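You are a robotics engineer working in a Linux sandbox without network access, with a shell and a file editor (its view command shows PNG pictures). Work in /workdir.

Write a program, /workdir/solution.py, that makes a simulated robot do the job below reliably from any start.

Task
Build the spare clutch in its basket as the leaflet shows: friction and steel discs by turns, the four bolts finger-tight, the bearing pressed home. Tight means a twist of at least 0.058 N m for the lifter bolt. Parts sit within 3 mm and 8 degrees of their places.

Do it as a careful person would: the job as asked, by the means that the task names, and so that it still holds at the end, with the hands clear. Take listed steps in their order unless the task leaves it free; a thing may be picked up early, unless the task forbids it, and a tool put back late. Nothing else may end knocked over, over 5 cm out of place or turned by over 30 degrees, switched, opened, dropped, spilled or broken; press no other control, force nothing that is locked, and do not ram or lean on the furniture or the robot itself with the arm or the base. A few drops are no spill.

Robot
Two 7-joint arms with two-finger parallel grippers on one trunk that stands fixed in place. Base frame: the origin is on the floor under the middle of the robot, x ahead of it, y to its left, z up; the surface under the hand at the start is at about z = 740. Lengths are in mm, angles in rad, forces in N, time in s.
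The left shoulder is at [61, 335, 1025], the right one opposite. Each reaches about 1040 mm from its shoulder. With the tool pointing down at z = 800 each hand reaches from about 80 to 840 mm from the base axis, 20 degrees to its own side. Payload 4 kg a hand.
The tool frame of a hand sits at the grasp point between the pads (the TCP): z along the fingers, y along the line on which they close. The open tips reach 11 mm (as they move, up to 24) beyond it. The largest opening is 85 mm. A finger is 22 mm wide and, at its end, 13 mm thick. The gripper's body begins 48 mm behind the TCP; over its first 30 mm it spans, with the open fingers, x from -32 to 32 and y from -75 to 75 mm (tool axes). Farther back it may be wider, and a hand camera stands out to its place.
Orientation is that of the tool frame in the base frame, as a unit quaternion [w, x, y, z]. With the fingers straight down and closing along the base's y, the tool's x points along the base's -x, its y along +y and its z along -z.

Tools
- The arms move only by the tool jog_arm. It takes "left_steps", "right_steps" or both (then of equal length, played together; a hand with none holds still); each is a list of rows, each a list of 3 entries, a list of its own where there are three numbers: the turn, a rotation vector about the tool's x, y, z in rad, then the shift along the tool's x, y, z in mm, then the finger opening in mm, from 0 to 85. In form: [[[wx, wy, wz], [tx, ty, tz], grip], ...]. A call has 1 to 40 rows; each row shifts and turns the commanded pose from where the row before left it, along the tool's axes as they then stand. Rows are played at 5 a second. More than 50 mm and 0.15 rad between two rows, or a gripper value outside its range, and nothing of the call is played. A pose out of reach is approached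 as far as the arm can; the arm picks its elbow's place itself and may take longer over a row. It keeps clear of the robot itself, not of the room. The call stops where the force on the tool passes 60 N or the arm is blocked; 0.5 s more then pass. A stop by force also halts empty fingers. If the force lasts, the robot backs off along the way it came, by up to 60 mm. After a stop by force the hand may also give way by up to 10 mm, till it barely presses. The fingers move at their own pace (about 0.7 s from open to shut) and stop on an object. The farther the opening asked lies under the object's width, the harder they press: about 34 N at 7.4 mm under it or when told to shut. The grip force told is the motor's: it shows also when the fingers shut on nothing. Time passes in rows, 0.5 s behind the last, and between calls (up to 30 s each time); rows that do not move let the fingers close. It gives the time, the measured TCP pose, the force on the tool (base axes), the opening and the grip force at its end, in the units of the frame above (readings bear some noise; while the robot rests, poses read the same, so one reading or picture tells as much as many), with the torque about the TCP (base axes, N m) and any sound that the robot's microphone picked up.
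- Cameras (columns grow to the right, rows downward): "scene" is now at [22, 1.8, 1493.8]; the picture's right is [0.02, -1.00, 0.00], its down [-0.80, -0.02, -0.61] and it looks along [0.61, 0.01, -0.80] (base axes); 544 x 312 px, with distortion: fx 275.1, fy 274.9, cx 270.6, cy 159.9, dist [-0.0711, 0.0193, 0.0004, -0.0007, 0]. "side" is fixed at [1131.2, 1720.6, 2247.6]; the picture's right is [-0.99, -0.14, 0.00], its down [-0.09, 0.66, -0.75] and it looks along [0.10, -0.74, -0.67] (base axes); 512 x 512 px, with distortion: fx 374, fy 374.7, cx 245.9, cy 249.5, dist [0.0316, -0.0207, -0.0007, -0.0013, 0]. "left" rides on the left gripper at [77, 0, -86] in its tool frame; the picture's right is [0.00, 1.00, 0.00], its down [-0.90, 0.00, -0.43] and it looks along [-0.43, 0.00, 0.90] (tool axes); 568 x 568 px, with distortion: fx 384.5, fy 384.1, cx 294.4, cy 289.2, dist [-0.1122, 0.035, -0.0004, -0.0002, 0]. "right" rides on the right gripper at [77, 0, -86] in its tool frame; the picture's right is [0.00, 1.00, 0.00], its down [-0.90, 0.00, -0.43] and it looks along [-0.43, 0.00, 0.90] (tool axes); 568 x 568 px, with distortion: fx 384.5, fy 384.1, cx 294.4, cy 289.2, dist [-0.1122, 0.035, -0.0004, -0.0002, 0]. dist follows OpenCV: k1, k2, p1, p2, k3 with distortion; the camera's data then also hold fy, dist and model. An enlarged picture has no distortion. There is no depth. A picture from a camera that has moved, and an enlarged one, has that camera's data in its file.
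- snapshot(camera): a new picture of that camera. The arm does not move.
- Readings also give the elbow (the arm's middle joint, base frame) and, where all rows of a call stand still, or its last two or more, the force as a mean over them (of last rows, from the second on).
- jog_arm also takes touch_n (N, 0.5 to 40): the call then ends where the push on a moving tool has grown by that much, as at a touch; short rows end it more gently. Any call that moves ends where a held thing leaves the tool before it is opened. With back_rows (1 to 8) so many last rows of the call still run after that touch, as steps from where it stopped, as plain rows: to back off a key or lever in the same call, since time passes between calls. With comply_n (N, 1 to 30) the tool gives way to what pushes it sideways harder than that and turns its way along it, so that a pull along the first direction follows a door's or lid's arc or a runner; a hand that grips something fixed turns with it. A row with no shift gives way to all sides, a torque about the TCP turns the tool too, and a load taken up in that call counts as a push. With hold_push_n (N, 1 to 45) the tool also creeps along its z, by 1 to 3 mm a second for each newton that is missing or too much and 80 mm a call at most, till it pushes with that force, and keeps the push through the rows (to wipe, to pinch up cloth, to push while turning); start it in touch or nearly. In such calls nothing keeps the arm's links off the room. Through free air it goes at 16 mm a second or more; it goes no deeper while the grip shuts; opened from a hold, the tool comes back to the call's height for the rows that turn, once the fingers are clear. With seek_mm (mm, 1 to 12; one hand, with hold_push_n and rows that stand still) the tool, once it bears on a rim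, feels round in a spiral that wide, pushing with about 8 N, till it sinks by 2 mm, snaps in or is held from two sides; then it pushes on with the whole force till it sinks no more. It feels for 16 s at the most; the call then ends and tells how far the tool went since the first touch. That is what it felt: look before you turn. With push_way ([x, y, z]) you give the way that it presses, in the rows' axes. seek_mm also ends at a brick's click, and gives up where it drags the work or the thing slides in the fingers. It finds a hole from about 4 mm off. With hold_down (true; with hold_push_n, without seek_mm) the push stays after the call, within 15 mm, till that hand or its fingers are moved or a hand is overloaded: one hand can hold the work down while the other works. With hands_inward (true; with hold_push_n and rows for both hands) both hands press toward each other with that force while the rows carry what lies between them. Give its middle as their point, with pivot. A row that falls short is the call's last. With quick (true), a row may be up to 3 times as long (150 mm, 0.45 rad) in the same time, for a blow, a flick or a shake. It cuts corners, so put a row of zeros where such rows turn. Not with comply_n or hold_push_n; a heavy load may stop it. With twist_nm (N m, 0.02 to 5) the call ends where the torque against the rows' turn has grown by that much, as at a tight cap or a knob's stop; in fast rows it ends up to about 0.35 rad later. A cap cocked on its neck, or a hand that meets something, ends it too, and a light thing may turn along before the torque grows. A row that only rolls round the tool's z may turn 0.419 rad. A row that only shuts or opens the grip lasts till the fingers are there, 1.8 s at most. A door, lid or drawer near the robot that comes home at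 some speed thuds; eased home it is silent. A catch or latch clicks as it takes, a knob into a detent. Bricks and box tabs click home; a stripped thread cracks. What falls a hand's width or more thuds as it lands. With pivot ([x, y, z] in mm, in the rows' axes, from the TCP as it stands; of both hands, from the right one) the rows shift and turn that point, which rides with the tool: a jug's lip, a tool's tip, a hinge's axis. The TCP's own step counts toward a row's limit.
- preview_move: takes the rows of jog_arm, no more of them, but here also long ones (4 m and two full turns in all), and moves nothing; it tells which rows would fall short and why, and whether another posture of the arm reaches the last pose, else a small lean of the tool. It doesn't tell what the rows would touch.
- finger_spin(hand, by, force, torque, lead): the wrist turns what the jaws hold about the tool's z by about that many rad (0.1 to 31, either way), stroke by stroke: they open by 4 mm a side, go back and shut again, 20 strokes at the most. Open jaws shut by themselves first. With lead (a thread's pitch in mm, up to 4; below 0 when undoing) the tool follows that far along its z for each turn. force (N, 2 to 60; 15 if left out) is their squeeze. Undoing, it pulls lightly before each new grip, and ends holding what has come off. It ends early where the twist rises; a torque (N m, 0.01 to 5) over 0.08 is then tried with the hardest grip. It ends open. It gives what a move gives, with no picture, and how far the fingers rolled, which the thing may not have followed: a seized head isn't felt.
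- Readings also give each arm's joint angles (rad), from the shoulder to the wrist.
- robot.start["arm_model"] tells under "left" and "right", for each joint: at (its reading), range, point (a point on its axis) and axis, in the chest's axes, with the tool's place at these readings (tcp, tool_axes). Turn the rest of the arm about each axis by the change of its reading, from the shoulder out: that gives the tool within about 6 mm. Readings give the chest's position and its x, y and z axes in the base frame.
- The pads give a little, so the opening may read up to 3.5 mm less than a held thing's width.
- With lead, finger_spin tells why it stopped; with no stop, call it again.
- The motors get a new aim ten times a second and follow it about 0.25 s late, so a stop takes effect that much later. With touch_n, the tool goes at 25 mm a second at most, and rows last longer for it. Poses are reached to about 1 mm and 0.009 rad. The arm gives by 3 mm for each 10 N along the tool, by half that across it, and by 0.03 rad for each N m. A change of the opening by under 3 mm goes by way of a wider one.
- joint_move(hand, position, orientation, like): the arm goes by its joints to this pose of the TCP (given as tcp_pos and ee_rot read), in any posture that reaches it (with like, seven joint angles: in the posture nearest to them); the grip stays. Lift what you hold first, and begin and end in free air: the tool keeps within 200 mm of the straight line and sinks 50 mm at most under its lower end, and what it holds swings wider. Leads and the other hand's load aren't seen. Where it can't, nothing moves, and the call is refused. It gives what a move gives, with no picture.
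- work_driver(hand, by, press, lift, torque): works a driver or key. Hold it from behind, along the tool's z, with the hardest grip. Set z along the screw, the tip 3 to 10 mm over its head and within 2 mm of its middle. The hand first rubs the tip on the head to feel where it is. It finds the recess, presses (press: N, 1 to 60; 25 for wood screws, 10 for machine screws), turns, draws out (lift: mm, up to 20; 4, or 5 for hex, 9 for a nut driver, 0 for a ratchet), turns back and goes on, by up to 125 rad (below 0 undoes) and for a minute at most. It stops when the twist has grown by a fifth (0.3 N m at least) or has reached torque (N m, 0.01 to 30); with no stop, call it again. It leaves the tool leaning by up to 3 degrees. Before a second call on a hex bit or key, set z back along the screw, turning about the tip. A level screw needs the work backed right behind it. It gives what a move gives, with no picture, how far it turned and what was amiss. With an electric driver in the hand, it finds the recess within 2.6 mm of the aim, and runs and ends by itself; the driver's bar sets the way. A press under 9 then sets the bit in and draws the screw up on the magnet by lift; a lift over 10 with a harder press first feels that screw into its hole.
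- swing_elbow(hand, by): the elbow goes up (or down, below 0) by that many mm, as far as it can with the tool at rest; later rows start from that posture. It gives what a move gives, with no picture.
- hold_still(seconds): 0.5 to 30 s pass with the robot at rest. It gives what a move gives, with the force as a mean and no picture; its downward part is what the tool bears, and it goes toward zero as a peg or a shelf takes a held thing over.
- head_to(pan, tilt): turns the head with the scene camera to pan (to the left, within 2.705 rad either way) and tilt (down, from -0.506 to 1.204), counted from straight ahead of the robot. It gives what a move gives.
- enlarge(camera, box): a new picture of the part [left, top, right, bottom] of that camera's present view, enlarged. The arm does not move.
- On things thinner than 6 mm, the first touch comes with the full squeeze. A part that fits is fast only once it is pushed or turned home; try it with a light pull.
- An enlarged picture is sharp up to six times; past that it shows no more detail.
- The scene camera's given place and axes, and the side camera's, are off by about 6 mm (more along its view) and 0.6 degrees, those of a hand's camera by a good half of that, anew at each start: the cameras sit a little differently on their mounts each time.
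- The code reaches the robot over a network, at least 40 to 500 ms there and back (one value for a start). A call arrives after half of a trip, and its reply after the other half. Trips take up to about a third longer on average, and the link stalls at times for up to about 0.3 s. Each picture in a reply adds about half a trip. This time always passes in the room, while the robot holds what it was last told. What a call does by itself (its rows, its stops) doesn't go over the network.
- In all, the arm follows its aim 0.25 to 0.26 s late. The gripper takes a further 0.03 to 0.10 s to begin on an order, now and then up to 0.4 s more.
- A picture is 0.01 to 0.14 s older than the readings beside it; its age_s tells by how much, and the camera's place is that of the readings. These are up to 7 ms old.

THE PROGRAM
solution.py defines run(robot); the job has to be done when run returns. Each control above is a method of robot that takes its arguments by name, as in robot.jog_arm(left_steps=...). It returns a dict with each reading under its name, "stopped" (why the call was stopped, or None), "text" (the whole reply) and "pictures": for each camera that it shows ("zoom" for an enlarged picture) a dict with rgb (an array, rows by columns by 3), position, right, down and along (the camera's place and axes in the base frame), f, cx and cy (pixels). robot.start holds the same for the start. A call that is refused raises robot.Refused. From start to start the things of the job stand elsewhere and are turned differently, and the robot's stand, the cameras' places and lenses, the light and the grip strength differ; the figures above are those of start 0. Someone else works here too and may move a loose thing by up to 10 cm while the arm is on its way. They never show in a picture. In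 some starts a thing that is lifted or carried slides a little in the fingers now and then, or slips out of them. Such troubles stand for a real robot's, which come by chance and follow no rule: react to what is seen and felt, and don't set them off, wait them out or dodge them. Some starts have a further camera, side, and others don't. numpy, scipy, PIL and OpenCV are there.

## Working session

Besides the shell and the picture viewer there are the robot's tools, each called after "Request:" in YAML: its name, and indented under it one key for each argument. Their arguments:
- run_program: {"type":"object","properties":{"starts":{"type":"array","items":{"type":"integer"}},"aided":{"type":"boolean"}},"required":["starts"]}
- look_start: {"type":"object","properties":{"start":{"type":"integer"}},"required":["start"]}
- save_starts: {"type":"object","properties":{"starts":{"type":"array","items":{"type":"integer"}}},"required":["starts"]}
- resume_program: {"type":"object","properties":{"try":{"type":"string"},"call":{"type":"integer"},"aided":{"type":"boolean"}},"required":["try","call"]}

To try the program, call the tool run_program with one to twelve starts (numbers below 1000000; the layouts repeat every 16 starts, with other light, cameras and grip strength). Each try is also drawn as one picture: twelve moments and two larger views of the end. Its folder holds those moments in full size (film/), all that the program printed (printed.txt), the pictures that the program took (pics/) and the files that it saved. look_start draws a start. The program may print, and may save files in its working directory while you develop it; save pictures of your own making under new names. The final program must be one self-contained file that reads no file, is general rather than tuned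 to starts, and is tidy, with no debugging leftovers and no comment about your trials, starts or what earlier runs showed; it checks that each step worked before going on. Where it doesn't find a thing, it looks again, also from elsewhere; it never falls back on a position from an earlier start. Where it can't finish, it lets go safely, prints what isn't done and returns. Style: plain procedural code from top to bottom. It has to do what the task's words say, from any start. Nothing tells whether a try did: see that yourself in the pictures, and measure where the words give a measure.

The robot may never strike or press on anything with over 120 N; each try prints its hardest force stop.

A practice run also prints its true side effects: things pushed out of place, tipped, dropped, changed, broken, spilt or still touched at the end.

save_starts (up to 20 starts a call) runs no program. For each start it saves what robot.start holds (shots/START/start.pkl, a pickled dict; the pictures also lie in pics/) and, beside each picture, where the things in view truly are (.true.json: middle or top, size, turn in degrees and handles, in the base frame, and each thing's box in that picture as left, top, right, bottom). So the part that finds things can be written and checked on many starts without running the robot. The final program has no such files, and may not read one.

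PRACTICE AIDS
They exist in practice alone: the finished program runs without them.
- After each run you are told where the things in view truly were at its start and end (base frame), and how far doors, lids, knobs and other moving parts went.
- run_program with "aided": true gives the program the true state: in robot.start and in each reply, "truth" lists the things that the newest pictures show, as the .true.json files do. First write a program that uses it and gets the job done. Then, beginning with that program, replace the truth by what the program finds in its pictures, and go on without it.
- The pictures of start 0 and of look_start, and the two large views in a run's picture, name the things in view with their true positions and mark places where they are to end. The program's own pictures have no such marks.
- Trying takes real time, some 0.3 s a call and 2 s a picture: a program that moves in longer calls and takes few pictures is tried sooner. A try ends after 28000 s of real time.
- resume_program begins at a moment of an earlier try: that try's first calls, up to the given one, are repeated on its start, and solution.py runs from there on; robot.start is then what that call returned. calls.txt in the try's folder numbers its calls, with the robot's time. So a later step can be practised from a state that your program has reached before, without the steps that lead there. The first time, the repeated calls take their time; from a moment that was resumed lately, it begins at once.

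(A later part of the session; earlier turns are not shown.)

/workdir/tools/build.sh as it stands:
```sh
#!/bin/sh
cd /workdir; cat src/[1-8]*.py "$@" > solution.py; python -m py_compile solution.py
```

```bash
cd /workdir; cat tools/devtail.py tools/droptail.py; cat tools/fake.py
```

```text
# ================= development only
import pickle as _pk, time as _tm, traceback as _tb, io as _io, base64 as _b64, zlib as _zl, builtins as _bi
np.set_printoptions(precision=2,suppress=True,linewidth=200)
_LOG=open('log.txt','w'); _N=[0,0]; TRUTH={}; RESUME=None
_KINDS=dict(BASKET=BASKET,PLATE=PLATE,FRICTION=FRICTION,STEEL=STEEL,CENTRE=CENTRE,CORE=CORE,SPRING=SPRING,LIFTER=LIFTER,BOLT=BOLT,BEARING=BEARING)
def kind(part): return next((k for k,v in _KINDS.items() if v is part),'?')
def log(*a): _bi.print(*a,file=_LOG,flush=True)
def print(*a): log('PRINT',*a); _bi.print('%.0f'%state['now']['time_s'],*a)
def ps(P): return '(%.1f %.1f %.1f h%.1f l%.1f)'%(*P[:3,3],heading(P) if P[2,2]>0 else heading(P@DOWN),lean(P))
def pt(P): return '(%.1f %.1f %.1f h%.0f l%.1f)'%(*P[:3,3],heading(P@DOWN),180-lean(P))
_TN=dict(PLATE='four-post',FRICTION='friction',STEEL='steel',CENTRE='centre',CORE='centre',SPRING='spring',LIFTER='lifter plate',BOLT='bolt',BEARING='bearing',BASKET='basket')
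def tr(part,pose):
    c=[t for t in TRUTH.get('last') or [] if _TN[kind(part)] in t['name']]
    if not c: return ''
    m=middle_of(part,pose); t=min(c,key=lambda t:np.linalg.norm(m-t['centre']))
    return 'T[%s z%s y%s t%s]'%(np.round(m-t['centre'],1)[:2],t['foot_top_z'],t['yaw'],t['tilt'])
_call=call
def call(control,**a):
    _N[0]+=1
    try: r=_call(control,**a)
    except Exception as e:
        log('  ',_N[0],control,'EXC',e); raise
    h=a.get('hand') or a.get('camera') or ('left' if 'left_steps' in a else 'right')
    if h in HANDS and control!='enlarge':
        e=''
        if control=='joint_move': e=' e%s'%(np.array(r[h+'_tcp_pos'])-a['position']).round(1)+(' DQ%.2f'%np.abs(angles_of(h)-a['like']).max() if np.abs(angles_of(h)-a['like']).max()>0.1 else '')
        log('    %d %.0f %s %s %s w%.1f/%.0f F%s%s %s %s %s'%(_N[0],r['time_s'],{'jog_arm':'jog','joint_move':'jm'}.get(control,control),h[0],pt(tool_pose(h)),r[h+'_grip_width'],r[h+'_grasp_force'],np.array(r[h+'_force']).round(0).astype(int),e,('STOP '+r['stopped'][:130].split(';')[0]) if r['stopped'] else '',('HEARD %s'%r['heard']) if r.get('heard') else '',('rolled %s/%s M%s'%(r.get('fingers rolled'),r.get('strokes'),r[h+'_moment'])) if control=='finger_spin' else ''))
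        if 'hold_push_n' in a or (control=='finger_spin' and r['stopped']): log('    EXTRA',{k:v for k,v in r.items() if k not in state['robot'].start and k not in('text','pictures','truth')},r['stopped'])
    T=r.get('truth')
    if T: TRUTH['last']=T['things'] if isinstance(T,dict) else T
    if 'pictures' in r and r['pictures']: TRUTH['pic']=r['pictures']
    return r
class _P(_pk.Pickler):
    def persistent_id(s,o):
        if isinstance(o,dict):
            if 'image' in o and 'lens' in o: return 'view'
            for k,v in _KINDS.items():
                if v is o: return k
        if o is state.get('robot'): return 'view'
class _U(_pk.Unpickler):
    def persistent_load(s,k): return _KINDS.get(k)
def dumps(o):
    b=_io.BytesIO(); _P(b,4).dump(o); return b.getvalue()
def loads(b): return _U(_io.BytesIO(b)).load()
def small_state():
    s={k:v for k,v in state.items() if k not in('now','whole')}
    s['now']={k:v for k,v in state['now'].items() if k not in('pictures','truth','text','arm_model')}
    s['whole']={h:dict(state['whole'][h],rgb=np.zeros(state['whole'][h]['rgb'].shape[:2]+(0,))) for h in HANDS}
    return s
_picture_of=picture_of
def picture_of(hand,point,radius):
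    v=_picture_of(hand,point,radius); _N[1]+=1; v['n']=_N[1]
    p=dict(TRUTH['pic']['zoom']); rgb=p.pop('rgb'); cv2.imwrite('v%03d.png'%_N[1],rgb[:,:,::-1],[cv2.IMWRITE_PNG_COMPRESSION,1])
    open('v%03d.pkl'%_N[1],'wb').write(dumps(dict(pic=p,hand=hand,tool=v['tool'],opening=v['opening'],point=point,radius=radius,truth=TRUTH.get('last'),state=small_state(),by=[f.name for f in _tb.extract_stack() if f.name not in('w','picture_of')][-3:])))
    log('    %d pic v%03d'%(_N[0],_N[1])); return v
_DEPTH=[0]; _RET=[]; _POS=[0]; _QUIET=[0]
def _wrap(name,before=None,after=None,top=False,quiet=False):
    f=globals().get(name)
    if f is None: return
    def w(*a,**k):
        outer=top and _DEPTH[0]==0
        if outer:
            _POS[0]+=1
            if _POS[0]<=len(_RET): return _RET[_POS[0]-1]
            if name not in('survey','look','follow','locate_basket'):
                open('ck%04d.pkl'%_N[0],'wb').write(dumps((small_state(),_RET,_N)))
                log('== call %d t%.0f cpu%.0f %s %s'%(_N[0],state['now']['time_s'],_tm.process_time(),name,kind(a[0]) if name=='install' else ''))
        if before and not _QUIET[0]: log('  '+name,before(*a,**k))
        _DEPTH[0]+=top; _QUIET[0]+=quiet
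        try: r=f(*a,**k)
        except Trouble as e:
            if not getattr(e,'seen',0): e.seen=1; log('  TROUBLE in',name,e)
            raise
        finally: _DEPTH[0]-=top; _QUIET[0]-=quiet
        if after and not _QUIET[0]: log('  '+name,'->',after(r,*a,**k))
        if outer: _RET.append(r)
        return r
    globals()[name]=w
def _g(grip): return 'w%.0f c%.1f'%(grip['width'],grip['cost'])
_wrap('calibrate',after=lambda r,h:(h,ps(state['bench']),state['mount'][h][:3,3],state['bias'][h]),top=True)
_wrap('solve_mount',after=lambda r,*a:'%s %.2f'%(ps(r[1]),r[2]))
_wrap('locate_basket',after=lambda r,*a:ps(r['pose']),top=True)
_wrap('survey',top=True)
_wrap('notice',quiet=True,after=lambda r,v,*a,**k:' '.join('%s%s%.2f'%(kind(t['part'])[:3],ps(t['pose']),t['merit']) for t in state['things'] if t['views'][0] is v)+' | %d'%len(state['things'])+' hints '+' '.join('%s(%.0f %.0f)%.2f'%(kind(t['part'])[:3],*t['pose'][:2,3],t['merit']) for t in state['hints'] if t['views'][0] is v))
_wrap('find',after=lambda r,p,*a,**k:'%s %s %s'%(kind(p),ps(r['pose']),tr(p,r['pose'])))
_wrap('closer',quiet=True,after=lambda r,p,*a,**k:'%s %s %.2f %s'%(kind(p),ps(r[0]),r[1],tr(p,r[0])))
_wrap('best_turn',quiet=True,after=lambda r,p,*a,**k:'%s %s %.2f %s'%(kind(p),ps(r[0]),r[1],tr(p,r[0])))
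_wrap('refine',after=lambda r,p,q,*a,**k:'%s %s from %s %.2f %s'%(kind(p),ps(r[0]),ps(q),r[1],tr(p,r[0])))
_wrap('likeness',after=lambda r,p,*a,**k:'%s %.2f'%(kind(p),r))
_wrap('choose_grip',after=lambda r,t,*a,**k:'%s %s %s'%(r[0],_g(r[1]),pt(t['pose']@r[2])))
_HS=[]
_fit_edges=fit_edges
def fit_edges(*a,**k):
    r=_fit_edges(*a,**k); _HS.append(r); del _HS[:-40]; return r
def _hb(h,v): _HS.clear(); return ps(v['tool']@state['held'][h]['in hand'])
def _ha(r,h,v):
    P=v['tool']@state['held'][h]['in hand']; return '%s %s %s'%(ps(P),' '.join('%s%.2f'%(np.r_[m[:3],np.degrees(m[3:6])].round(1),s[0]) for m,s in _HS[:2]+sorted(_HS[2:],key=lambda f:-f[1][0])[:1]),tr(state['held'][h]['part'],P))
_wrap('check_hold',before=_hb,after=_ha)
_wrap('pick',after=lambda r,*a,**k:r)
_wrap('set_down'); _wrap('line_up',after=lambda r,*a:pt(r))
_wrap('hunt',quiet=True,after=lambda r,p,*a,**k:'%s %s %.2f %s'%(kind(p),ps(r[0]),r[1],tr(p,r[0])) if r[0] is not None else None)
_wrap('put_aside',before=lambda h:h)
_wrap('seated',after=lambda r,p,b,o,*a,**k:('%s %s seat %s in=%s %s'%(kind(p),ps(r['pose']),ps(b['pose']@o),in_seat(p,r['pose'],b['pose']@o),tr(p,r['pose'])) if r else None))
for _n in ('install','tighten','true_up','press_home','final_check'): _wrap(_n,top=True)
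for _n in ('travel','recover','close_in','size_up'): _wrap(_n)
_wrap('look',top=True); _wrap('follow',top=True)
_begin=begin
def begin(robot):
    if RESUME is None: return _begin(robot)
    s,ret,n=loads(_zl.decompress(_b64.b64decode(RESUME)))
    state.update(s); state['robot']=robot; state['built']=[t for t in state['built'] if t['part'] is not CORE]
    state['now'].update({k:v for k,v in robot.start.items()}); _RET[:]=ret; _N[:]=n
_run=run
def run(robot):
    try: _run(robot)
    except Exception: log(_tb.format_exc()); _bi.print(_tb.format_exc()[-600:])
    log('END',state['now']['time_s'],state['now'].get('hardest press of base, trunk or arm so far'),'cpu',_tm.process_time())

# ================= drop harness, development only
_RNG=[None]; _DROP=[0]
def _dropping(part):
    if _RNG[0] is None:
        seed=int(abs(state['robot'].start['left_tcp_pos'][0]*1000+state['robot'].start['right_tcp_pos'][1]*10)); _RNG[0]=np.random.default_rng(seed); _RNG.append(seed%3); log('SUBSET',_RNG[1],seed//3%2)
    if _RNG[1:] and len(_RNG)==2:
        _RNG.append(0)
        if _RNG[0].random()<0.35:
            log('SLANT GRIPS')
            for g in BOLT['grips']:
                if lean(g['tool'])<120: g['cost']+=30
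    early=kind(part) in('PLATE','FRICTION','STEEL','CENTRE')
    return not early or _RNG[1]>0 and _RNG[0].random()<0.8
_install=install
def install(part,base,offset):
    _DROP[0]=_dropping(part); t0=state['now']['time_s']
    try: r=_install(part,base,offset)
    except Trouble as e:
        log('RESULT',kind(part),'FAILED',e)
        if kind(part) not in('SPRING','BOLT'): raise
        return dict(part=part,pose=base['pose']@offset)
    log('RESULT',kind(part),'ok %.0f s'%(state['now']['time_s']-t0)); return r
_set_down=set_down
def set_down(hand,base,offset):
    if not _DROP[0]: return _set_down(hand,base,offset)
    _DROP[0]=0; R=_RNG[0]; held=state['held'][hand]; part=held['part']; offsets=offset@turns_of(part)
    tools=base['pose']@offsets@inverse(held['in hand']); goal=tools[seating_efforts(hand,part,held['grip'],tools,obstacles(hand)).argmin()]
    top=above_all(goal,load_balls(hand)); here=state['aim'][hand]; way=here[:3,3]-top[:3,3]; way[2]=0; u=R.random()
    if u<0.12: mode='pick'; rise(hand,R.uniform(25,65))
    elif u<0.27: mode='mid'; travel(hand,shift(*way*R.uniform(0.3,0.7))@top)
    elif u<0.72: d=R.uniform(3,70); mode='near%.0f'%d; travel(hand,shift(*way/np.linalg.norm(way)*d)@top)
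    else: mode='hover'; travel(hand,goal)
    jog(hand,opening=opening_of(hand)+10); jog(hand,opening=0)
    log('DROP',kind(part),mode,pt(tool_pose(hand))); raise Trouble('dropped by the harness')
_astray=astray_on_clutch
def astray_on_clutch(part):
    keep=[]; _h=globals()['hunt']
    def spy(p,views,*a): keep.append(views); return _h(p,views,*a)
    globals()['hunt']=spy
    try: r=_astray(part)
    finally: globals()['hunt']=_h
    c=[t for t in TRUTH.get('last') or [] if _TN[kind(part)] in t['name'] and np.hypot(*(np.array(t['centre'][:2])-state['bench'][:2,3]))<100]
    for b in state['built']:
        if b['part'] is part and c: c.remove(min(c,key=lambda t:np.linalg.norm(middle_of(part,b['pose'])-t['centre'])))
    good=bool(r and c and min(np.linalg.norm(middle_of(part,r['pose'])-t['centre']) for t in c)<6) or not(r or c)
    log('ASTRAY',kind(part),'OK' if good else 'MISS' if not r else 'WRONG',[v['n'] for v in keep[0]],ps(r['pose']) if r else None,[(np.round(t['centre']-state['bench'][:3,3]).tolist(),t['tilt']) for t in c])
    if good or not c: return r if good else None
    t=c[0]; ws=[w for w in part['tumbles'] if min(abs(lean(w)-t['tilt']),abs(lean(w)-180+t['tilt']))<12]
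    if not ws: return None
    pose,s=closer(part,keep[0],[shift(*t['centre'])@shift(z=z)@w for w in ws for z in (-2,2)],3,2,FREE)
    return dict(part=part,pose=pose,views=keep[0]) if np.linalg.norm(middle_of(part,pose)-t['centre'])<6 else None
def tighten(*a): return 0
def true_up(*a): pass
def press_home(*a): pass
"""kinematic dry run with truth for vision: python tools/fake.py STARTS"""
import sys,os,glob,json,pickle,time,traceback,numpy as np
sys.path.insert(0,'/workdir/tools'); import dbg
m=dbg.load(); S=m.state
BASK={0:(535,20),1:(585,70),2:(435,70),3:(485,20),4:(535,20),5:(535,70),6:(585,-30),7:(535,20),8:(635,70),9:(435,70),10:(335,70),11:(485,70),12:(535,-30),13:(535,70),14:(535,20),15:(485,70)}
NM={'four-post plate':m.PLATE,'friction disc':m.FRICTION,'plain steel disc':m.STEEL,'clutch centre':m.CENTRE,'lifter plate':m.LIFTER,'clutch spring':m.SPRING,'lifter bolt':m.BOLT}
def truth(n):
    al={}
    for f in glob.glob('/workdir/shots/%d/pics/*.true.json'%n):
        for t in json.load(open(f))['things']: al[t['name'],tuple(t['centre'])]=t
    for f in glob.glob('/workdir/runs/014_start%d/v0*.pkl'%n):
        for t in pickle.load(open(f,'rb'))['truth'] or []:
            if not any(k[0]==t['name'] and np.linalg.norm(np.subtract(k[1],t['centre']))<5 for k in al): al[t['name'],tuple(t['centre'])]=t
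    out=[]
    for t in al.values():
        p=m.BEARING if 'bearing' in t['name'] else NM.get(t['name'])
        if p is None: continue
        sl=np.eye(4)
        if t['tilt']>3 and p in (m.FRICTION,m.STEEL): sl=m.turn('y',t['tilt']*(1 if t['centre'][0]>BASK[n][0]+(150 if p is m.FRICTION else -20) else -1))
        out.append(dict(part=p,pose=m.shift(*t['centre'])@sl@m.turn('z',t['yaw'])@m.shift(z=-p['shape']['height']/2),merit=1,level=740))
    if not any(t['part'] is m.BEARING for t in out): out.append(dict(part=m.BEARING,pose=m.shift(*json.load(open('/workdir/out/bear.json')).get(str(n),[[BASK[n][0]+330,BASK[n][1]-330]])[0],740),merit=1,level=740))
    return out
class Robot:
    class Refused(Exception): pass
    def __init__(s,n):
        s.start=pickle.load(open('/workdir/shots/%d/start.pkl'%n,'rb')); s.r={k:v for k,v in s.start.items()}; s.r['stopped']=None; s.n=0; s.big=0
    def put(s,h,P,q): s.r[h+'_tcp_pos']=P[:3,3].copy(); s.r[h+'_ee_rot']=np.roll(m.Rotation.from_matrix(P[:3,:3]).as_quat(),1); s.r[h+'_joint angles']=q; s.n+=1; return s.r
    def joint_move(s,hand,position,orientation,like):
        P=m.shift(*position); P[:3,:3]=m.Rotation.from_quat(np.roll(orientation,-1)).as_matrix(); s.r['stopped']=None
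        return s.put(hand,P,like)
    def jog_arm(s,left_steps=None,right_steps=None,**k):
        h='left' if left_steps else 'right'; P=m.tool_pose(h); s.r['stopped']=None
        if k.get('hold_push_n',0)>20: P=m.lifted(P,-3)
        for w,t,g in left_steps or right_steps:
            assert np.linalg.norm(t)<=50 and np.linalg.norm(w)<=0.15
            P=P@m.screw([*t,*w])
        s.r[h+'_grip_width']=g if g>0 else s.w if S['grip'][h] or h in S['held'] else 0
        q,ok=m.postures(h,P)
        if not ok[0]: print('   JOG out of reach',h,P[:3,3])
        return s.put(h,P,q[0])
    def hold_still(s,**k): return s.r
    def finger_spin(s,hand,**k): s.r.update({'fingers rolled':30,'stopped':'the twist',hand+'_grip_width':16}); return s.r
def main(n):
    r=Robot(n); T=truth(n); bench=m.shift(*BASK[n],740)
    print('=====',n,len(T),'things')
    m.best_matches=lambda *a,**k:[(2,bench)]; m.solve_mount=lambda *a:(np.eye(4),bench,1)
    m.picture_of=lambda h,p,rad:dict(hand=h,tool=m.tool_pose(h),told=m.tool_pose(h)@m.EYE,point=p)
    def notice(view,point,reach):
        for t in T:
            if np.abs(t['pose'][:2,3]-point[:2]).max()<reach:
                t['views']=[view]
                if not any(t is o for o in S['things']): S['things'].append(t)
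    m.notice=notice
    m.closer=lambda part,views,poses,*a:(min((t for t in T if t['part'] is part),key=lambda t:m.apart(t['pose'],poses[0]))['pose'],1)
    m.astray_on_clutch=lambda *a:None; m.shows=lambda *a:True
    m.check_hold=m.follow=m.hide=lambda *a,**k:None; m.best_turn=m.refine=lambda part,pose,*a,**k:(pose,1); m.likeness=lambda p,*a:0 if p is m.FRICTION and S.get('cur') is m.STEEL else 1
    def size_up(*a,**k):
        c=O['size_up'](*a,**k); r.w=c[1]['width']; return c
    def put_aside(h):
        H=S['held'][h]; O['put_aside'](h); P=r.down@H['in hand']; P=m.lifted(P,740-m.moved(P,m.hull_of(H['part']))[:,2].min())
        T.append(dict(part=H['part'],pose=P,merit=1)); print('   put aside',H['part']['name'],P[:2,3].round(),'lean %.0f'%m.lean(P))
    m.put_aside=put_aside
    def lay_down(h): r.down=m.tool_pose(h); m.let_go(h,S['release'])
    m.lay_down=lay_down
    F=os.environ.get('F')
    if F:
        rng=np.random.default_rng(n)
        for t in T:
            if t['part'] is m.BOLT or t['part'] is m.SPRING:
                L=[l for l in t['part']['lies'] if m.lean(l)>20]; ks=sorted({round(m.lean(l)) for l in L}); k=rng.choice(ks); L=[l for l in L if round(m.lean(l))==k]
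                p=t['pose'][:2,3]
                if abs(p[1]-BASK[n][1]+385)<35: p=p+[0,60]
                t['pose']=m.shift(*p,740)@m.turn('z',rng.uniform(0,360))@L[rng.integers(len(L))]
    def pick(t,*a,**k):
        S['cur']=t['part']; h=O['pick'](t,*a,**k); T.remove(min((o for o in T if o['part'] is t['part']),key=lambda o:m.apart(o['pose'],t['pose']))) if 0 else T.pop(int(np.argmin([m.apart(o['pose'],t['pose'])+999*(o['part'] is not t['part']) for o in T])))
        g=S['held'][h]['grip']
        if g['cost']>4 or V: print('  ',t['part']['name'],t['pose'][:2,3].round(),h,'w%.0f cost %.1f'%(g['width'],g['cost']),'part lean %.0f tilt %.0f tau %.0f'%(m.lean(t['pose']),180-m.lean(m.tool_pose(h)),180-m.lean(g['tool'])))
        return h
    m.size_up,m.pick=size_up,pick
    def set_down(h,*a):
        O['set_down'](h,*a)
        if 180-m.lean(m.tool_pose(h))>30: print('      set with',dbg.ps(m,m.tool_pose(h)),'z',m.tool_pose(h)[:3,2].round(1),'q',m.angles_of(h).round(1),'cpu %.0f'%(time.time()-t))
    m.set_down=set_down
    t=time.time()
    try: m.run(r)
    except Exception: print(traceback.format_exc()[-900:])
    print('calls',r.n,'cpu %.0f'%(time.time()-t))
O=dict(size_up=m.size_up,pick=m.pick,put_aside=m.put_aside,set_down=m.set_down); V=os.environ.get('V')
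if __name__=='__main__':
    for n in sys.argv[1:]: main(int(n))
```

```bash
cd /workdir; export OMP_NUM_THREADS=1; (timeout 500 python -u tools/fake.py 13 > out/f1.txt 2>&1 &) ; F=1 timeout 500 python -u tools/fake.py 3 > out/f2.txt 2>&1; sleep 5; cat out/f1.txt out/f2.txt
```

```text
===== 13 17 things
   friction disc [685. 100.] right w15 cost 7.2 part lean 0 tilt 24 tau 24
   bearing [ 865. -260.] right w27 cost 14.6 part lean 0 tilt 36 tau 36
      set with (526.8 70.0 848.8 h0.0 l36.0) z [ 0.6  0.  -0.8] q [0.9 0.7 0.  1.7 1.  0.6 1.3] cpu 47
The clutch is built.
calls 427 cpu 47
===== 3 17 things
   spring [ 533. -298.] right w18 cost 12.0 part lean 90 tilt 42 tau 48
Trying again: the right arm does not reach.
   put aside spring [ 475. -130.] lean 0
   spring [ 639. -326.] right w18 cost 23.0 part lean 90 tilt 30 tau 60
      set with (453.6 46.2 821.0 h-30.0 l60.0) z [ 0.7 -0.4 -0.5] q [1.3 1.  0.  1.5 1.1 1.2 0.6] cpu 32
   spring [ 749. -286.] right w18 cost 14.6 part lean 90 tilt 55 tau 36
      set with (457.5 -13.7 822.2 h60.0 l36.0) z [ 0.3  0.5 -0.8] q [ 0.5  0.6  0.   2.2 -2.1  0.4 -0.5] cpu 34
   spring [ 525. -438.] right w18 cost 12.0 part lean 90 tilt 42 tau 48
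      set with (513.0 -14.5 823.0 h120.0 l48.0) z [-0.4  0.6 -0.7] q [ 0.2  1.   0.   1.3 -0.8  1.3 -0.8] cpu 36
Trying again: there is no clear way for the right arm.
   put aside bolt [ 445. -244.] lean 27
      set with (490.0 47.2 844.6 h-30.0 l73.0) z [ 0.8 -0.5 -0.3] q [1.2 1.1 0.  1.4 1.2 1.4 0.6] cpu 41
      set with (451.8 47.2 844.6 h150.0 l73.0) z [ 0.8 -0.5 -0.3] q [ 1.3  1.1  0.   1.5  1.2  1.5 -2.6] cpu 43
      set with (477.4 -10.6 844.6 h-45.0 l73.0) z [-0.7  0.7 -0.3] q [ 0.2  1.3  0.   1.  -0.9  1.8  2.5] cpu 46
Trying again: no hand can get at the bolt.
Trying again: no hand can get at the bolt.
Trying again: no hand can get at the bolt.
Trying again: no hand can get at the bolt.
Trying again: no hand can get at the bolt.
Stopped: no bolt is to be seen. Not done: bolts set, bolts tight, bearing pressed home.
calls 369 cpu 56
```

```bash
cd /workdir; tools/build.sh tools/devtail.py tools/droptail.py; wc solution.py; ls runs | tail -3; df -h /workdir | tail -1
```

```text
 1801 11125 91948 solution.py
018_start5
018_start6
018_start8
/dev/vda        252G  2.7G   79G   4% /
```

Request:
run_program:
  starts: [32,33,34,35,37,38,40,41,42,43,44,45]
  aided: true

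```text
start 32: the program ran to its end; ended at 1955 s after 901 calls; force stops 0; side effects: none; picture: runs/019_start32/film.png
truly, at the start (base frame, mm): four-post plate middle [485.0, -167.0, 760.0], turned -17.0 degrees; friction disc middle [685.0, 340.0, 753.0], turned -68.0 degrees; plain steel disc middle [509.0, 388.0, 749.0], turned -80.0 degrees; friction disc middle [685.0, 195.0, 753.0], turned -62.0 degrees; plain steel disc middle [506.0, 178.0, 753.0], turned -91.0 degrees; friction disc middle [685.0, 50.0, 753.0], turned -56.0 degrees; clutch centre middle [643.0, -123.0, 752.0], turned 21.0 degrees; lifter plate middle [786.0, -278.0, 744.0], turned -130.0 degrees; clutch spring middle [492.0, -268.0, 756.0], turned -57.0 degrees; clutch spring middle [682.0, -256.0, 756.0], turned 116.0 degrees; clutch spring middle [434.0, -307.0, 756.0], turned 55.0 degrees; clutch spring middle [707.0, -408.0, 756.0], turned 109.0 degrees; lifter bolt middle [424.0, -397.0, 751.0], turned 94.0 degrees; lifter bolt middle [505.0, -428.0, 751.0], turned 153.0 degrees; lifter bolt middle [640.0, -391.0, 751.0], turned 147.0 degrees; lifter bolt middle [582.0, -275.0, 751.0], turned 124.0 degrees
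truly, at the end (base frame, mm): four-post plate middle [535.0, 20.0, 798.0], turned -1.0 degrees; friction disc middle [536.0, 20.0, 793.0], turned -90.0 degrees; plain steel disc middle [535.0, 19.0, 791.0], turned 169.0 degrees; friction disc middle [536.0, 20.0, 789.0], turned -45.0 degrees; plain steel disc middle [535.0, 19.0, 787.0], turned -73.0 degrees; friction disc middle [536.0, 20.0, 784.0], turned -45.0 degrees; clutch centre middle [535.0, 20.0, 796.0], turned -2.0 degrees; lifter plate middle [535.0, 20.0, 825.0], turned 179.0 degrees; clutch spring middle [555.0, 38.0, 804.0], turned -17.0 degrees; clutch spring middle [516.0, 1.0, 804.0], turned 103.0 degrees; clutch spring middle [517.0, 40.0, 804.0], turned 53.0 degrees; clutch spring middle [554.0, 1.0, 804.0], turned -146.0 degrees; lifter bolt middle [517.0, 39.0, 828.0], turned 105.0 degrees; lifter bolt middle [554.0, 1.0, 828.0], turned 29.0 degrees; lifter bolt middle [516.0, 1.0, 828.0], turned 172.0 degrees; lifter bolt middle [555.0, 39.0, 827.0], turned 137.0 degrees
147 Trying again: dropped by the harness.
187 Trying again: dropped by the harness.
290 Trying again: dropped by the harness.
326 Trying again: dropped by the harness.
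432 Trying again: dropped by the harness.
520 Trying again: dropped by the harness.
612 Trying again: dropped by the harness.
707 Trying again: dropped by the harness.
800 Trying again: dropped by the harness.
877 Trying again: dropped by the harness.
948 Trying again: dropped by the harness.
980 Trying again: dropped by the harness.
1083 Trying again: dropped by the harness.
1163 Trying again: dropped by the harness.
1236 Trying again: dropped by the harness.
1333 Trying again: dropped by the harness.
1380 Trying again: the bolt is not where it was.
1432 Trying again: there is no clear way for the right arm.
1469 Trying again: no hand can get at the bolt.
1504 Trying again: there is no clear way for the right arm.
1600 Trying again: there is no clear way for the right arm.
1697 Trying again: dropped by the harness.
1943 Stopped: no bearing is to be seen. Not done: bearing pressed home.

start 33: the program ran to its end; ended at 2770 s after 967 calls; force stops 0; side effects: none; picture: runs/019_start33/film.png
truly, at the start (base frame, mm): four-post plate middle [561.0, -162.0, 760.0], turned -104.0 degrees; friction disc middle [749.0, 392.0, 753.0], turned -68.0 degrees; plain steel disc middle [567.0, 373.0, 753.0], turned -91.0 degrees; friction disc middle [735.0, 245.0, 753.0], turned -62.0 degrees; plain steel disc middle [565.0, 250.0, 753.0], turned -90.0 degrees; friction disc middle [735.0, 100.0, 753.0], turned -56.0 degrees; clutch centre middle [713.0, -61.0, 752.0], turned 170.0 degrees; lifter plate middle [743.0, -257.0, 744.0], turned 119.0 degrees; clutch spring middle [873.0, -366.0, 756.0], turned 41.0 degrees; clutch spring middle [473.0, -41.0, 756.0], turned -124.0 degrees; clutch spring middle [699.0, -376.0, 756.0], turned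 -153.0 degrees; clutch spring middle [524.0, -364.0, 756.0], turned -82.0 degrees; lifter bolt middle [557.0, -458.0, 751.0], turned 62.0 degrees; lifter bolt middle [651.0, -379.0, 751.0], turned 42.0 degrees; lifter bolt middle [724.0, -165.0, 751.0], turned 8.0 degrees; lifter bolt middle [648.0, -158.0, 751.0], turned -150.0 degrees
truly, at the end (base frame, mm): four-post plate middle [585.0, 70.0, 798.0], turned 0.0 degrees; friction disc middle [585.0, 70.0, 793.0], turned -135.0 degrees; plain steel disc middle [584.0, 70.0, 791.0], turned -132.0 degrees; friction disc middle [585.0, 70.0, 789.0], turned -45.0 degrees; plain steel disc middle [584.0, 70.0, 787.0], turned -104.0 degrees; friction disc middle [585.0, 70.0, 784.0], turned -46.0 degrees; clutch centre middle [585.0, 70.0, 796.0], turned -180.0 degrees; lifter plate middle [585.0, 70.0, 819.0], turned -180.0 degrees; clutch spring middle [688.0, -79.0, 749.0], turned 87.0 degrees; clutch spring middle [604.0, 89.0, 804.0], turned 177.0 degrees; clutch spring middle [562.0, -137.0, 749.0], turned -91.0 degrees; clutch spring middle [558.0, 74.0, 803.0], turned 6.0 degrees; lifter bolt middle [565.0, 51.0, 828.0], turned 124.0 degrees; lifter bolt middle [566.0, 89.0, 828.0], turned 47.0 degrees; lifter bolt middle [604.0, 51.0, 828.0], turned 15.0 degrees; lifter bolt middle [604.0, 89.0, 827.0], turned -160.0 degrees
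ying again: dropped by the harness.
861 Trying again: dropped by the harness.
948 Trying again: dropped by the harness.
987 Trying again: the spring is not where it was.
1010 Trying again: no hand can get at the spring.
1042 Trying again: no hand can get at the spring.
1074 Trying again: no hand can get at the spring.
1118 Trying again: the spring is not where it was.
1140 Trying again: no hand can get at the spring.
1174 Trying again: no hand can get at the spring.
1206 Trying again: no hand can get at the spring.
1237 Trying again: no hand can get at the spring.
1269 Trying again: no hand can get at the spring.
1301 Trying again: no hand can get at the spring.
1333 Trying again: no hand can get at the spring.
1365 Trying again: no hand can get at the spring.
1440 Trying again: dropped by the harness.
1466 Trying again: no hand can get at the spring.
1498 Trying again: no hand can get at the spring.
1530 Trying again: no hand can get at the spring.
1563 Trying again: no hand can get at the spring.
1596 Trying again: no hand can get at the spring.
1628 Trying again: no hand can get at the spring.
1661 Trying again: no hand can get at the spring.
1693 Trying again: no hand can get at the spring.
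1726 Trying again: no hand can get at the spring.
1758 Trying again: no hand can get at the spring.
1790 Trying again: no hand can get at the spring.
1823 Trying again: no hand can get at the spring.
1855 Trying again: no hand can get at the spring.
1929 Trying again: dropped by the harness.
1954 Trying again: no hand can get at the spring.
1985 Trying again: no hand can get at the spring.
2017 Trying again: no hand can get at the spring.
2050 Trying again: no hand can get at the spring.
2083 Trying again: no hand can get at the spring.
2117 Trying again: no hand can get at the spring.
2150 Trying again: no hand can get at the spring.
2182 Trying again: no hand can get at the spring.
2215 Trying again: no hand can get at the spring.
2247 Trying again: no hand can get at the spring.
2278 Trying again: no hand can get at the spring.
2311 Trying again: no hand can get at the spring.
2343 Trying again: no hand can get at the spring.
2413 Trying again: dropped by the harness.
2450 Trying again: dropped by the harness.
2482 Trying again: dropped by the harness.
2555 Trying again: dropped by the harness.
2639 Trying again: dropped by the harness.
2674 Trying again: the fingers hold 0 mm instead of 27 mm.
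2705 Trying again: dropped by the harness.
2764 The clutch is built.

start 34: the program ran to its end; ended at 2000 s after 833 calls; force stops 0; side effects: none; picture: runs/019_start34/film.png
truly, at the start (base frame, mm): four-post plate middle [432.0, -104.0, 760.0], turned -82.0 degrees; friction disc middle [585.0, 390.0, 753.0], turned -68.0 degrees; plain steel disc middle [417.0, 386.0, 753.0], turned -96.0 degrees; friction disc middle [585.0, 245.0, 753.0], turned -62.0 degrees; plain steel disc middle [416.0, 251.0, 753.0], turned -89.0 degrees; friction disc middle [585.0, 100.0, 753.0], turned -56.0 degrees; clutch centre middle [575.0, -96.0, 752.0], turned -108.0 degrees; lifter plate middle [506.0, -428.0, 744.0], turned 48.0 degrees; clutch spring middle [510.0, -193.0, 756.0], turned 86.0 degrees; clutch spring middle [379.0, -250.0, 756.0], turned 124.0 degrees; clutch spring middle [327.0, 1.0, 756.0], turned -59.0 degrees; clutch spring middle [634.0, -267.0, 756.0], turned 81.0 degrees; lifter bolt middle [319.0, -176.0, 751.0], turned 85.0 degrees; lifter bolt middle [376.0, -291.0, 751.0], turned -175.0 degrees; lifter bolt middle [460.0, -212.0, 751.0], turned 1.0 degrees; lifter bolt middle [547.0, -189.0, 751.0], turned -154.0 degrees
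truly, at the end (base frame, mm): four-post plate middle [435.0, 70.0, 798.0], turned -89.0 degrees; friction disc middle [435.0, 70.0, 793.0], turned -90.0 degrees; plain steel disc middle [436.0, 71.0, 791.0], turned -168.0 degrees; friction disc middle [435.0, 70.0, 789.0], turned -135.0 degrees; plain steel disc middle [435.0, 69.0, 787.0], turned 175.0 degrees; friction disc middle [436.0, 70.0, 784.0], turned -90.0 degrees; clutch centre middle [435.0, 70.0, 796.0], turned -89.0 degrees; lifter plate middle [436.0, 70.0, 820.0], turned 91.0 degrees; clutch spring middle [417.0, 89.0, 804.0], turned 150.0 degrees; clutch spring middle [417.0, 51.0, 804.0], turned 130.0 degrees; clutch spring middle [455.0, 90.0, 804.0], turned -136.0 degrees; clutch spring middle [455.0, 52.0, 804.0], turned -120.0 degrees; lifter bolt middle [417.0, 51.0, 828.0], turned 136.0 degrees; lifter bolt middle [455.0, 51.0, 827.0], turned -30.0 degrees; lifter bolt middle [416.0, 89.0, 828.0], turned -113.0 degrees; lifter bolt middle [454.0, 90.0, 828.0], turned -106.0 degrees
165 Trying again: dropped by the harness.
252 Trying again: dropped by the harness.
371 Trying again: dropped by the harness.
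476 Trying again: dropped by the harness.
581 Trying again: dropped by the harness.
667 Trying again: dropped by the harness.
789 Trying again: dropped by the harness.
828 Trying again: dropped by the harness.
863 Trying again: dropped by the harness.
916 Trying again: the right hand was stopped as it rose (stopped in row 5 (right hand): the held thing left the tool; the commanded pose is now the measured one).
1018 Trying again: dropped by the harness.
1039 Trying again: the spring is not where it was.
1078 Trying again: dropped by the harness.
1157 Trying again: dropped by the harness.
1236 Trying again: dropped by the harness.
1335 Trying again: dropped by the harness.
1395 Trying again: the right arm does not reach.
1525 Trying again: dropped by the harness.
1543 Trying again: no hand can get at the bolt.
1658 Trying again: no hand can get at the bolt.
1783 Trying again: the right arm was stopped on its way (stopped (right hand): the held thing left the tool; the commanded pose is now the measured one).
1894 Trying again: the left arm does not reach.
1992 Trying again: dropped by the harness.
1996 The clutch is built.

start 35: the program ran to its end; ended at 2562 s after 890 calls; force stops 0; side effects: none; picture: runs/019_start35/film.png
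truly, at the start (base frame, mm): four-post plate middle [445.0, -157.0, 760.0], turned -56.0 degrees; friction disc middle [635.0, 340.0, 753.0], turned -68.0 degrees; plain steel disc middle [491.0, 386.0, 747.0], turned -90.0 degrees; friction disc middle [635.0, 195.0, 753.0], turned -62.0 degrees; plain steel disc middle [474.0, 182.0, 753.0], turned -86.0 degrees; friction disc middle [635.0, 50.0, 753.0], turned -56.0 degrees; clutch centre middle [628.0, -113.0, 752.0], turned 86.0 degrees; lifter plate middle [743.0, -248.0, 744.0], turned -112.0 degrees; clutch spring middle [639.0, -370.0, 756.0], turned -140.0 degrees; clutch spring middle [765.0, -344.0, 756.0], turned 60.0 degrees; clutch spring middle [521.0, -308.0, 756.0], turned -38.0 degrees; clutch spring middle [509.0, -440.0, 756.0], turned 41.0 degrees; lifter bolt middle [460.0, -429.0, 751.0], turned -45.0 degrees; lifter bolt middle [387.0, -499.0, 751.0], turned -97.0 degrees; lifter bolt middle [560.0, -435.0, 751.0], turned 0.0 degrees; lifter bolt middle [636.0, -427.0, 751.0], turned -99.0 degrees
truly, at the end (base frame, mm): four-post plate middle [485.0, 20.0, 798.0], turned 0.0 degrees; friction disc middle [485.0, 20.0, 793.0], turned -90.0 degrees; plain steel disc middle [485.0, 19.0, 791.0], turned -158.0 degrees; friction disc middle [484.0, 20.0, 789.0], turned -45.0 degrees; plain steel disc middle [485.0, 21.0, 787.0], turned -85.0 degrees; friction disc middle [485.0, 20.0, 784.0], turned -45.0 degrees; clutch centre middle [485.0, 20.0, 796.0], turned 90.0 degrees; lifter plate middle [485.0, 21.0, 825.0], turned -179.0 degrees; clutch spring middle [503.0, 2.0, 804.0], turned 65.0 degrees; clutch spring middle [504.0, 40.0, 804.0], turned 119.0 degrees; clutch spring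 middle [466.0, 39.0, 804.0], turned 47.0 degrees; clutch spring middle [465.0, 1.0, 804.0], turned 113.0 degrees; lifter bolt middle [504.0, 39.0, 827.0], turned 3.0 degrees; lifter bolt middle [498.0, -165.0, 747.0], turned -66.0 degrees; lifter bolt middle [466.0, 1.0, 828.0], turned 75.0 degrees; orange ball bearing middle [485.0, 20.0, 833.0], turned 147.0 degrees
162 Trying again: dropped by the harness.
345 Trying again: dropped by the harness.
451 Trying again: dropped by the harness.
495 Trying again: dropped by the harness.
606 Trying again: dropped by the harness.
639 Trying again: dropped by the harness.
718 Trying again: dropped by the harness.
798 Trying again: dropped by the harness.
867 Trying again: the spring is not where it was.
973 Trying again: dropped by the harness.
1114 Trying again: dropped by the harness.
1251 Trying again: dropped by the harness.
1347 Trying again: dropped by the harness.
1371 Trying again: no hand can get at the bolt.
1405 Trying again: no hand can get at the bolt.
1439 Trying again: no hand can get at the bolt.
1480 Trying again: no hand can get at the bolt.
1516 Trying again: no hand can get at the bolt.
1550 Trying again: no hand can get at the bolt.
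1591 Trying again: no hand can get at the bolt.
1626 Trying again: no hand can get at the bolt.
1662 Trying again: no hand can get at the bolt.
1698 Trying again: no hand can get at the bolt.
1733 Trying again: no hand can get at the bolt.
1767 Trying again: no hand can get at the bolt.
1802 Trying again: no hand can get at the bolt.
1882 Trying again: dropped by the harness.
1962 Trying again: dropped by the harness.
1986 Trying again: no hand can get at the bolt.
2026 Trying again: no hand can get at the bolt.
2065 Trying again: no hand can get at the bolt.
2100 Trying again: no hand can get at the bolt.
2167 Trying again: the bolt is not where it was.
2190 Trying again: no hand can get at the bolt.
2226 Trying again: no hand can get at the bolt.
2266 Trying again: no hand can get at the bolt.
2450 Trying again: the fingers hold 0 mm instead of 10 mm.
2487 Trying again: no hand can get at the bolt.
2515 Trying again: no hand can get at the bolt.
2554 Trying again: dropped by the harness.
2559 The clutch is built.

start 37: the program ran to its end; ended at 0 s after 0 calls; force stops 0; side effects: none; picture: runs/019_start37/film.png
truly, at the start (base frame, mm): four-post plate middle [498.0, -115.0, 760.0], turned 37.0 degrees; friction disc middle [703.0, 402.0, 753.0], turned -73.0 degrees; plain steel disc middle [523.0, 413.0, 753.0], turned -95.0 degrees; friction disc middle [685.0, 245.0, 753.0], turned -62.0 degrees; plain steel disc middle [511.0, 232.0, 753.0], turned -97.0 degrees; friction disc middle [685.0, 100.0, 753.0], turned -56.0 degrees; clutch centre middle [675.0, -65.0, 752.0], turned -105.0 degrees; lifter plate middle [854.0, -238.0, 744.0], turned 71.0 degrees; clutch spring middle [443.0, -12.0, 756.0], turned -64.0 degrees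; clutch spring middle [644.0, -277.0, 756.0], turned 172.0 degrees; clutch spring middle [574.0, -247.0, 756.0], turned 126.0 degrees; clutch spring middle [674.0, -183.0, 756.0], turned -163.0 degrees; lifter bolt middle [662.0, -333.0, 751.0], turned -98.0 degrees; lifter bolt middle [478.0, -362.0, 751.0], turned 169.0 degrees; lifter bolt middle [537.0, -234.0, 751.0], turned -65.0 degrees; lifter bolt middle [689.0, -386.0, 751.0], turned -59.0 degrees
truly, at the end (base frame, mm): four-post plate middle [498.0, -115.0, 760.0], turned 37.0 degrees; friction disc middle [703.0, 402.0, 753.0], turned -73.0 degrees; plain steel disc middle [523.0, 413.0, 753.0], turned -95.0 degrees; friction disc middle [685.0, 245.0, 753.0], turned -62.0 degrees; plain steel disc middle [511.0, 232.0, 753.0], turned -97.0 degrees; friction disc middle [685.0, 100.0, 753.0], turned -56.0 degrees; clutch centre middle [675.0, -65.0, 752.0], turned -105.0 degrees; lifter plate middle [854.0, -238.0, 744.0], turned 71.0 degrees; clutch spring middle [443.0, -12.0, 756.0], turned -64.0 degrees; clutch spring middle [644.0, -277.0, 756.0], turned 172.0 degrees; clutch spring middle [574.0, -247.0, 756.0], turned 126.0 degrees; clutch spring middle [674.0, -183.0, 756.0], turned -163.0 degrees; lifter bolt middle [662.0, -333.0, 751.0], turned -98.0 degrees; lifter bolt middle [478.0, -362.0, 751.0], turned 169.0 degrees; lifter bolt middle [537.0, -234.0, 751.0], turned -65.0 degrees; lifter bolt middle [689.0, -386.0, 751.0], turned -59.0 degrees
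0 Looking from elsewhere: there is no clear way for the right arm.
0 Looking from elsewhere: there is no clear way for the right arm.
0 Looking from elsewhere: there is no clear way for the right arm.
0 Looking from elsewhere: there is no clear way for the right arm.
0 Stopped: the left camera cannot be brought there. Not done: basket found, four-post plate set, discs stacked, clutch centre set, springs set, lifter plate set, bolts set, bolts tight, bearing pressed home.
0 The hand is not back at rest: there is no clear way for the right arm.

start 38: the program ran to its end; ended at 3563 s after 1157 calls; force stops 0; side effects: none; picture: runs/019_start38/film.png
truly, at the start (base frame, mm): four-post plate middle [572.0, -211.0, 760.0], turned 72.0 degrees; friction disc middle [735.0, 290.0, 753.0], turned -68.0 degrees; plain steel disc middle [564.0, 301.0, 753.0], turned -88.0 degrees; friction disc middle [735.0, 145.0, 753.0], turned -62.0 degrees; plain steel disc middle [536.0, 119.0, 748.0], turned -90.0 degrees; friction disc middle [735.0, 0.0, 753.0], turned -56.0 degrees; clutch centre middle [739.0, -179.0, 752.0], turned -111.0 degrees; lifter plate middle [695.0, -301.0, 744.0], turned -146.0 degrees; clutch spring middle [556.0, -518.0, 756.0], turned -115.0 degrees; clutch spring middle [476.0, -109.0, 756.0], turned 9.0 degrees; clutch spring middle [684.0, -462.0, 756.0], turned -70.0 degrees; clutch spring middle [567.0, -334.0, 756.0], turned -152.0 degrees; lifter bolt middle [510.0, -369.0, 751.0], turned -64.0 degrees; lifter bolt middle [618.0, -316.0, 751.0], turned 7.0 degrees; lifter bolt middle [684.0, -366.0, 751.0], turned 22.0 degrees; lifter bolt middle [705.0, -326.0, 750.0], turned -77.0 degrees
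truly, at the end (base frame, mm): four-post plate middle [585.0, -30.0, 798.0], turned 91.0 degrees; friction disc middle [585.0, -30.0, 793.0], turned -90.0 degrees; plain steel disc middle [585.0, -29.0, 791.0], turned -85.0 degrees; friction disc middle [585.0, -29.0, 789.0], turned -90.0 degrees; plain steel disc middle [586.0, -30.0, 787.0], turned -105.0 degrees; friction disc middle [585.0, -29.0, 784.0], turned 45.0 degrees; clutch centre middle [674.0, -94.0, 762.0], turned -92.0 degrees; lifter plate middle [584.0, -30.0, 818.0], turned -87.0 degrees; clutch spring middle [565.0, -10.0, 799.0], turned -70.0 degrees; clutch spring middle [566.0, -49.0, 799.0], turned 143.0 degrees; clutch spring middle [604.0, -48.0, 799.0], turned -71.0 degrees; clutch spring middle [604.0, -10.0, 799.0], turned -169.0 degrees; lifter bolt middle [566.0, -49.0, 828.0], turned -29.0 degrees; lifter bolt middle [180.0, -100.0, 52.0], turned -42.0 degrees; lifter bolt middle [587.0, -62.0, 789.0], turned 83.0 degrees; lifter bolt middle [611.0, -35.0, 789.0], turned 85.0 degrees
 by the harness.
739 Trying again: the spring is not where it was.
802 Trying again: dropped by the harness.
970 Trying again: dropped by the harness.
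1066 Trying again: the right arm does not reach.
1173 Trying again: dropped by the harness.
1306 Trying again: dropped by the harness.
1383 Trying again: the bolt is not where it was.
1404 Trying again: no hand can get at the bolt.
1441 Trying again: no hand can get at the bolt.
1478 Trying again: no hand can get at the bolt.
1517 Trying again: no hand can get at the bolt.
1555 Trying again: no hand can get at the bolt.
1592 Trying again: no hand can get at the bolt.
1627 Trying again: no hand can get at the bolt.
1667 Trying again: no hand can get at the bolt.
1705 Trying again: no hand can get at the bolt.
1743 Trying again: no hand can get at the bolt.
1780 Trying again: no hand can get at the bolt.
1818 Trying again: no hand can get at the bolt.
1858 Trying again: no hand can get at the bolt.
1963 Trying again: dropped by the harness.
1987 Trying again: no hand can get at the bolt.
2020 Trying again: no hand can get at the bolt.
2057 Trying again: no hand can get at the bolt.
2095 Trying again: no hand can get at the bolt.
2132 Trying again: no hand can get at the bolt.
2169 Trying again: no hand can get at the bolt.
2206 Trying again: no hand can get at the bolt.
2240 Trying again: no hand can get at the bolt.
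2273 Trying again: no hand can get at the bolt.
2309 Trying again: no hand can get at the bolt.
2344 Trying again: no hand can get at the bolt.
2380 Trying again: no hand can get at the bolt.
2413 Trying again: no hand can get at the bolt.
2488 Trying again: dropped by the harness.
2532 Trying again: the bolt is not where it was.
2621 Trying again: dropped by the harness.
2644 Trying again: no hand can get at the bolt.
2679 Trying again: no hand can get at the bolt.
2715 Trying again: no hand can get at the bolt.
2753 Trying again: no hand can get at the bolt.
2803 Trying again: no hand can get at the bolt.
2853 Trying again: no hand can get at the bolt.
2894 Trying again: no hand can get at the bolt.
2936 Trying again: no hand can get at the bolt.
2978 Trying again: no hand can get at the bolt.
3024 Trying again: no hand can get at the bolt.
3063 Trying again: no hand can get at the bolt.
3108 Trying again: no hand can get at the bolt.
3152 Trying again: no hand can get at the bolt.
3258 Trying again: dropped by the harness.
3548 Stopped: no bearing is to be seen. Not done: bearing pressed home.

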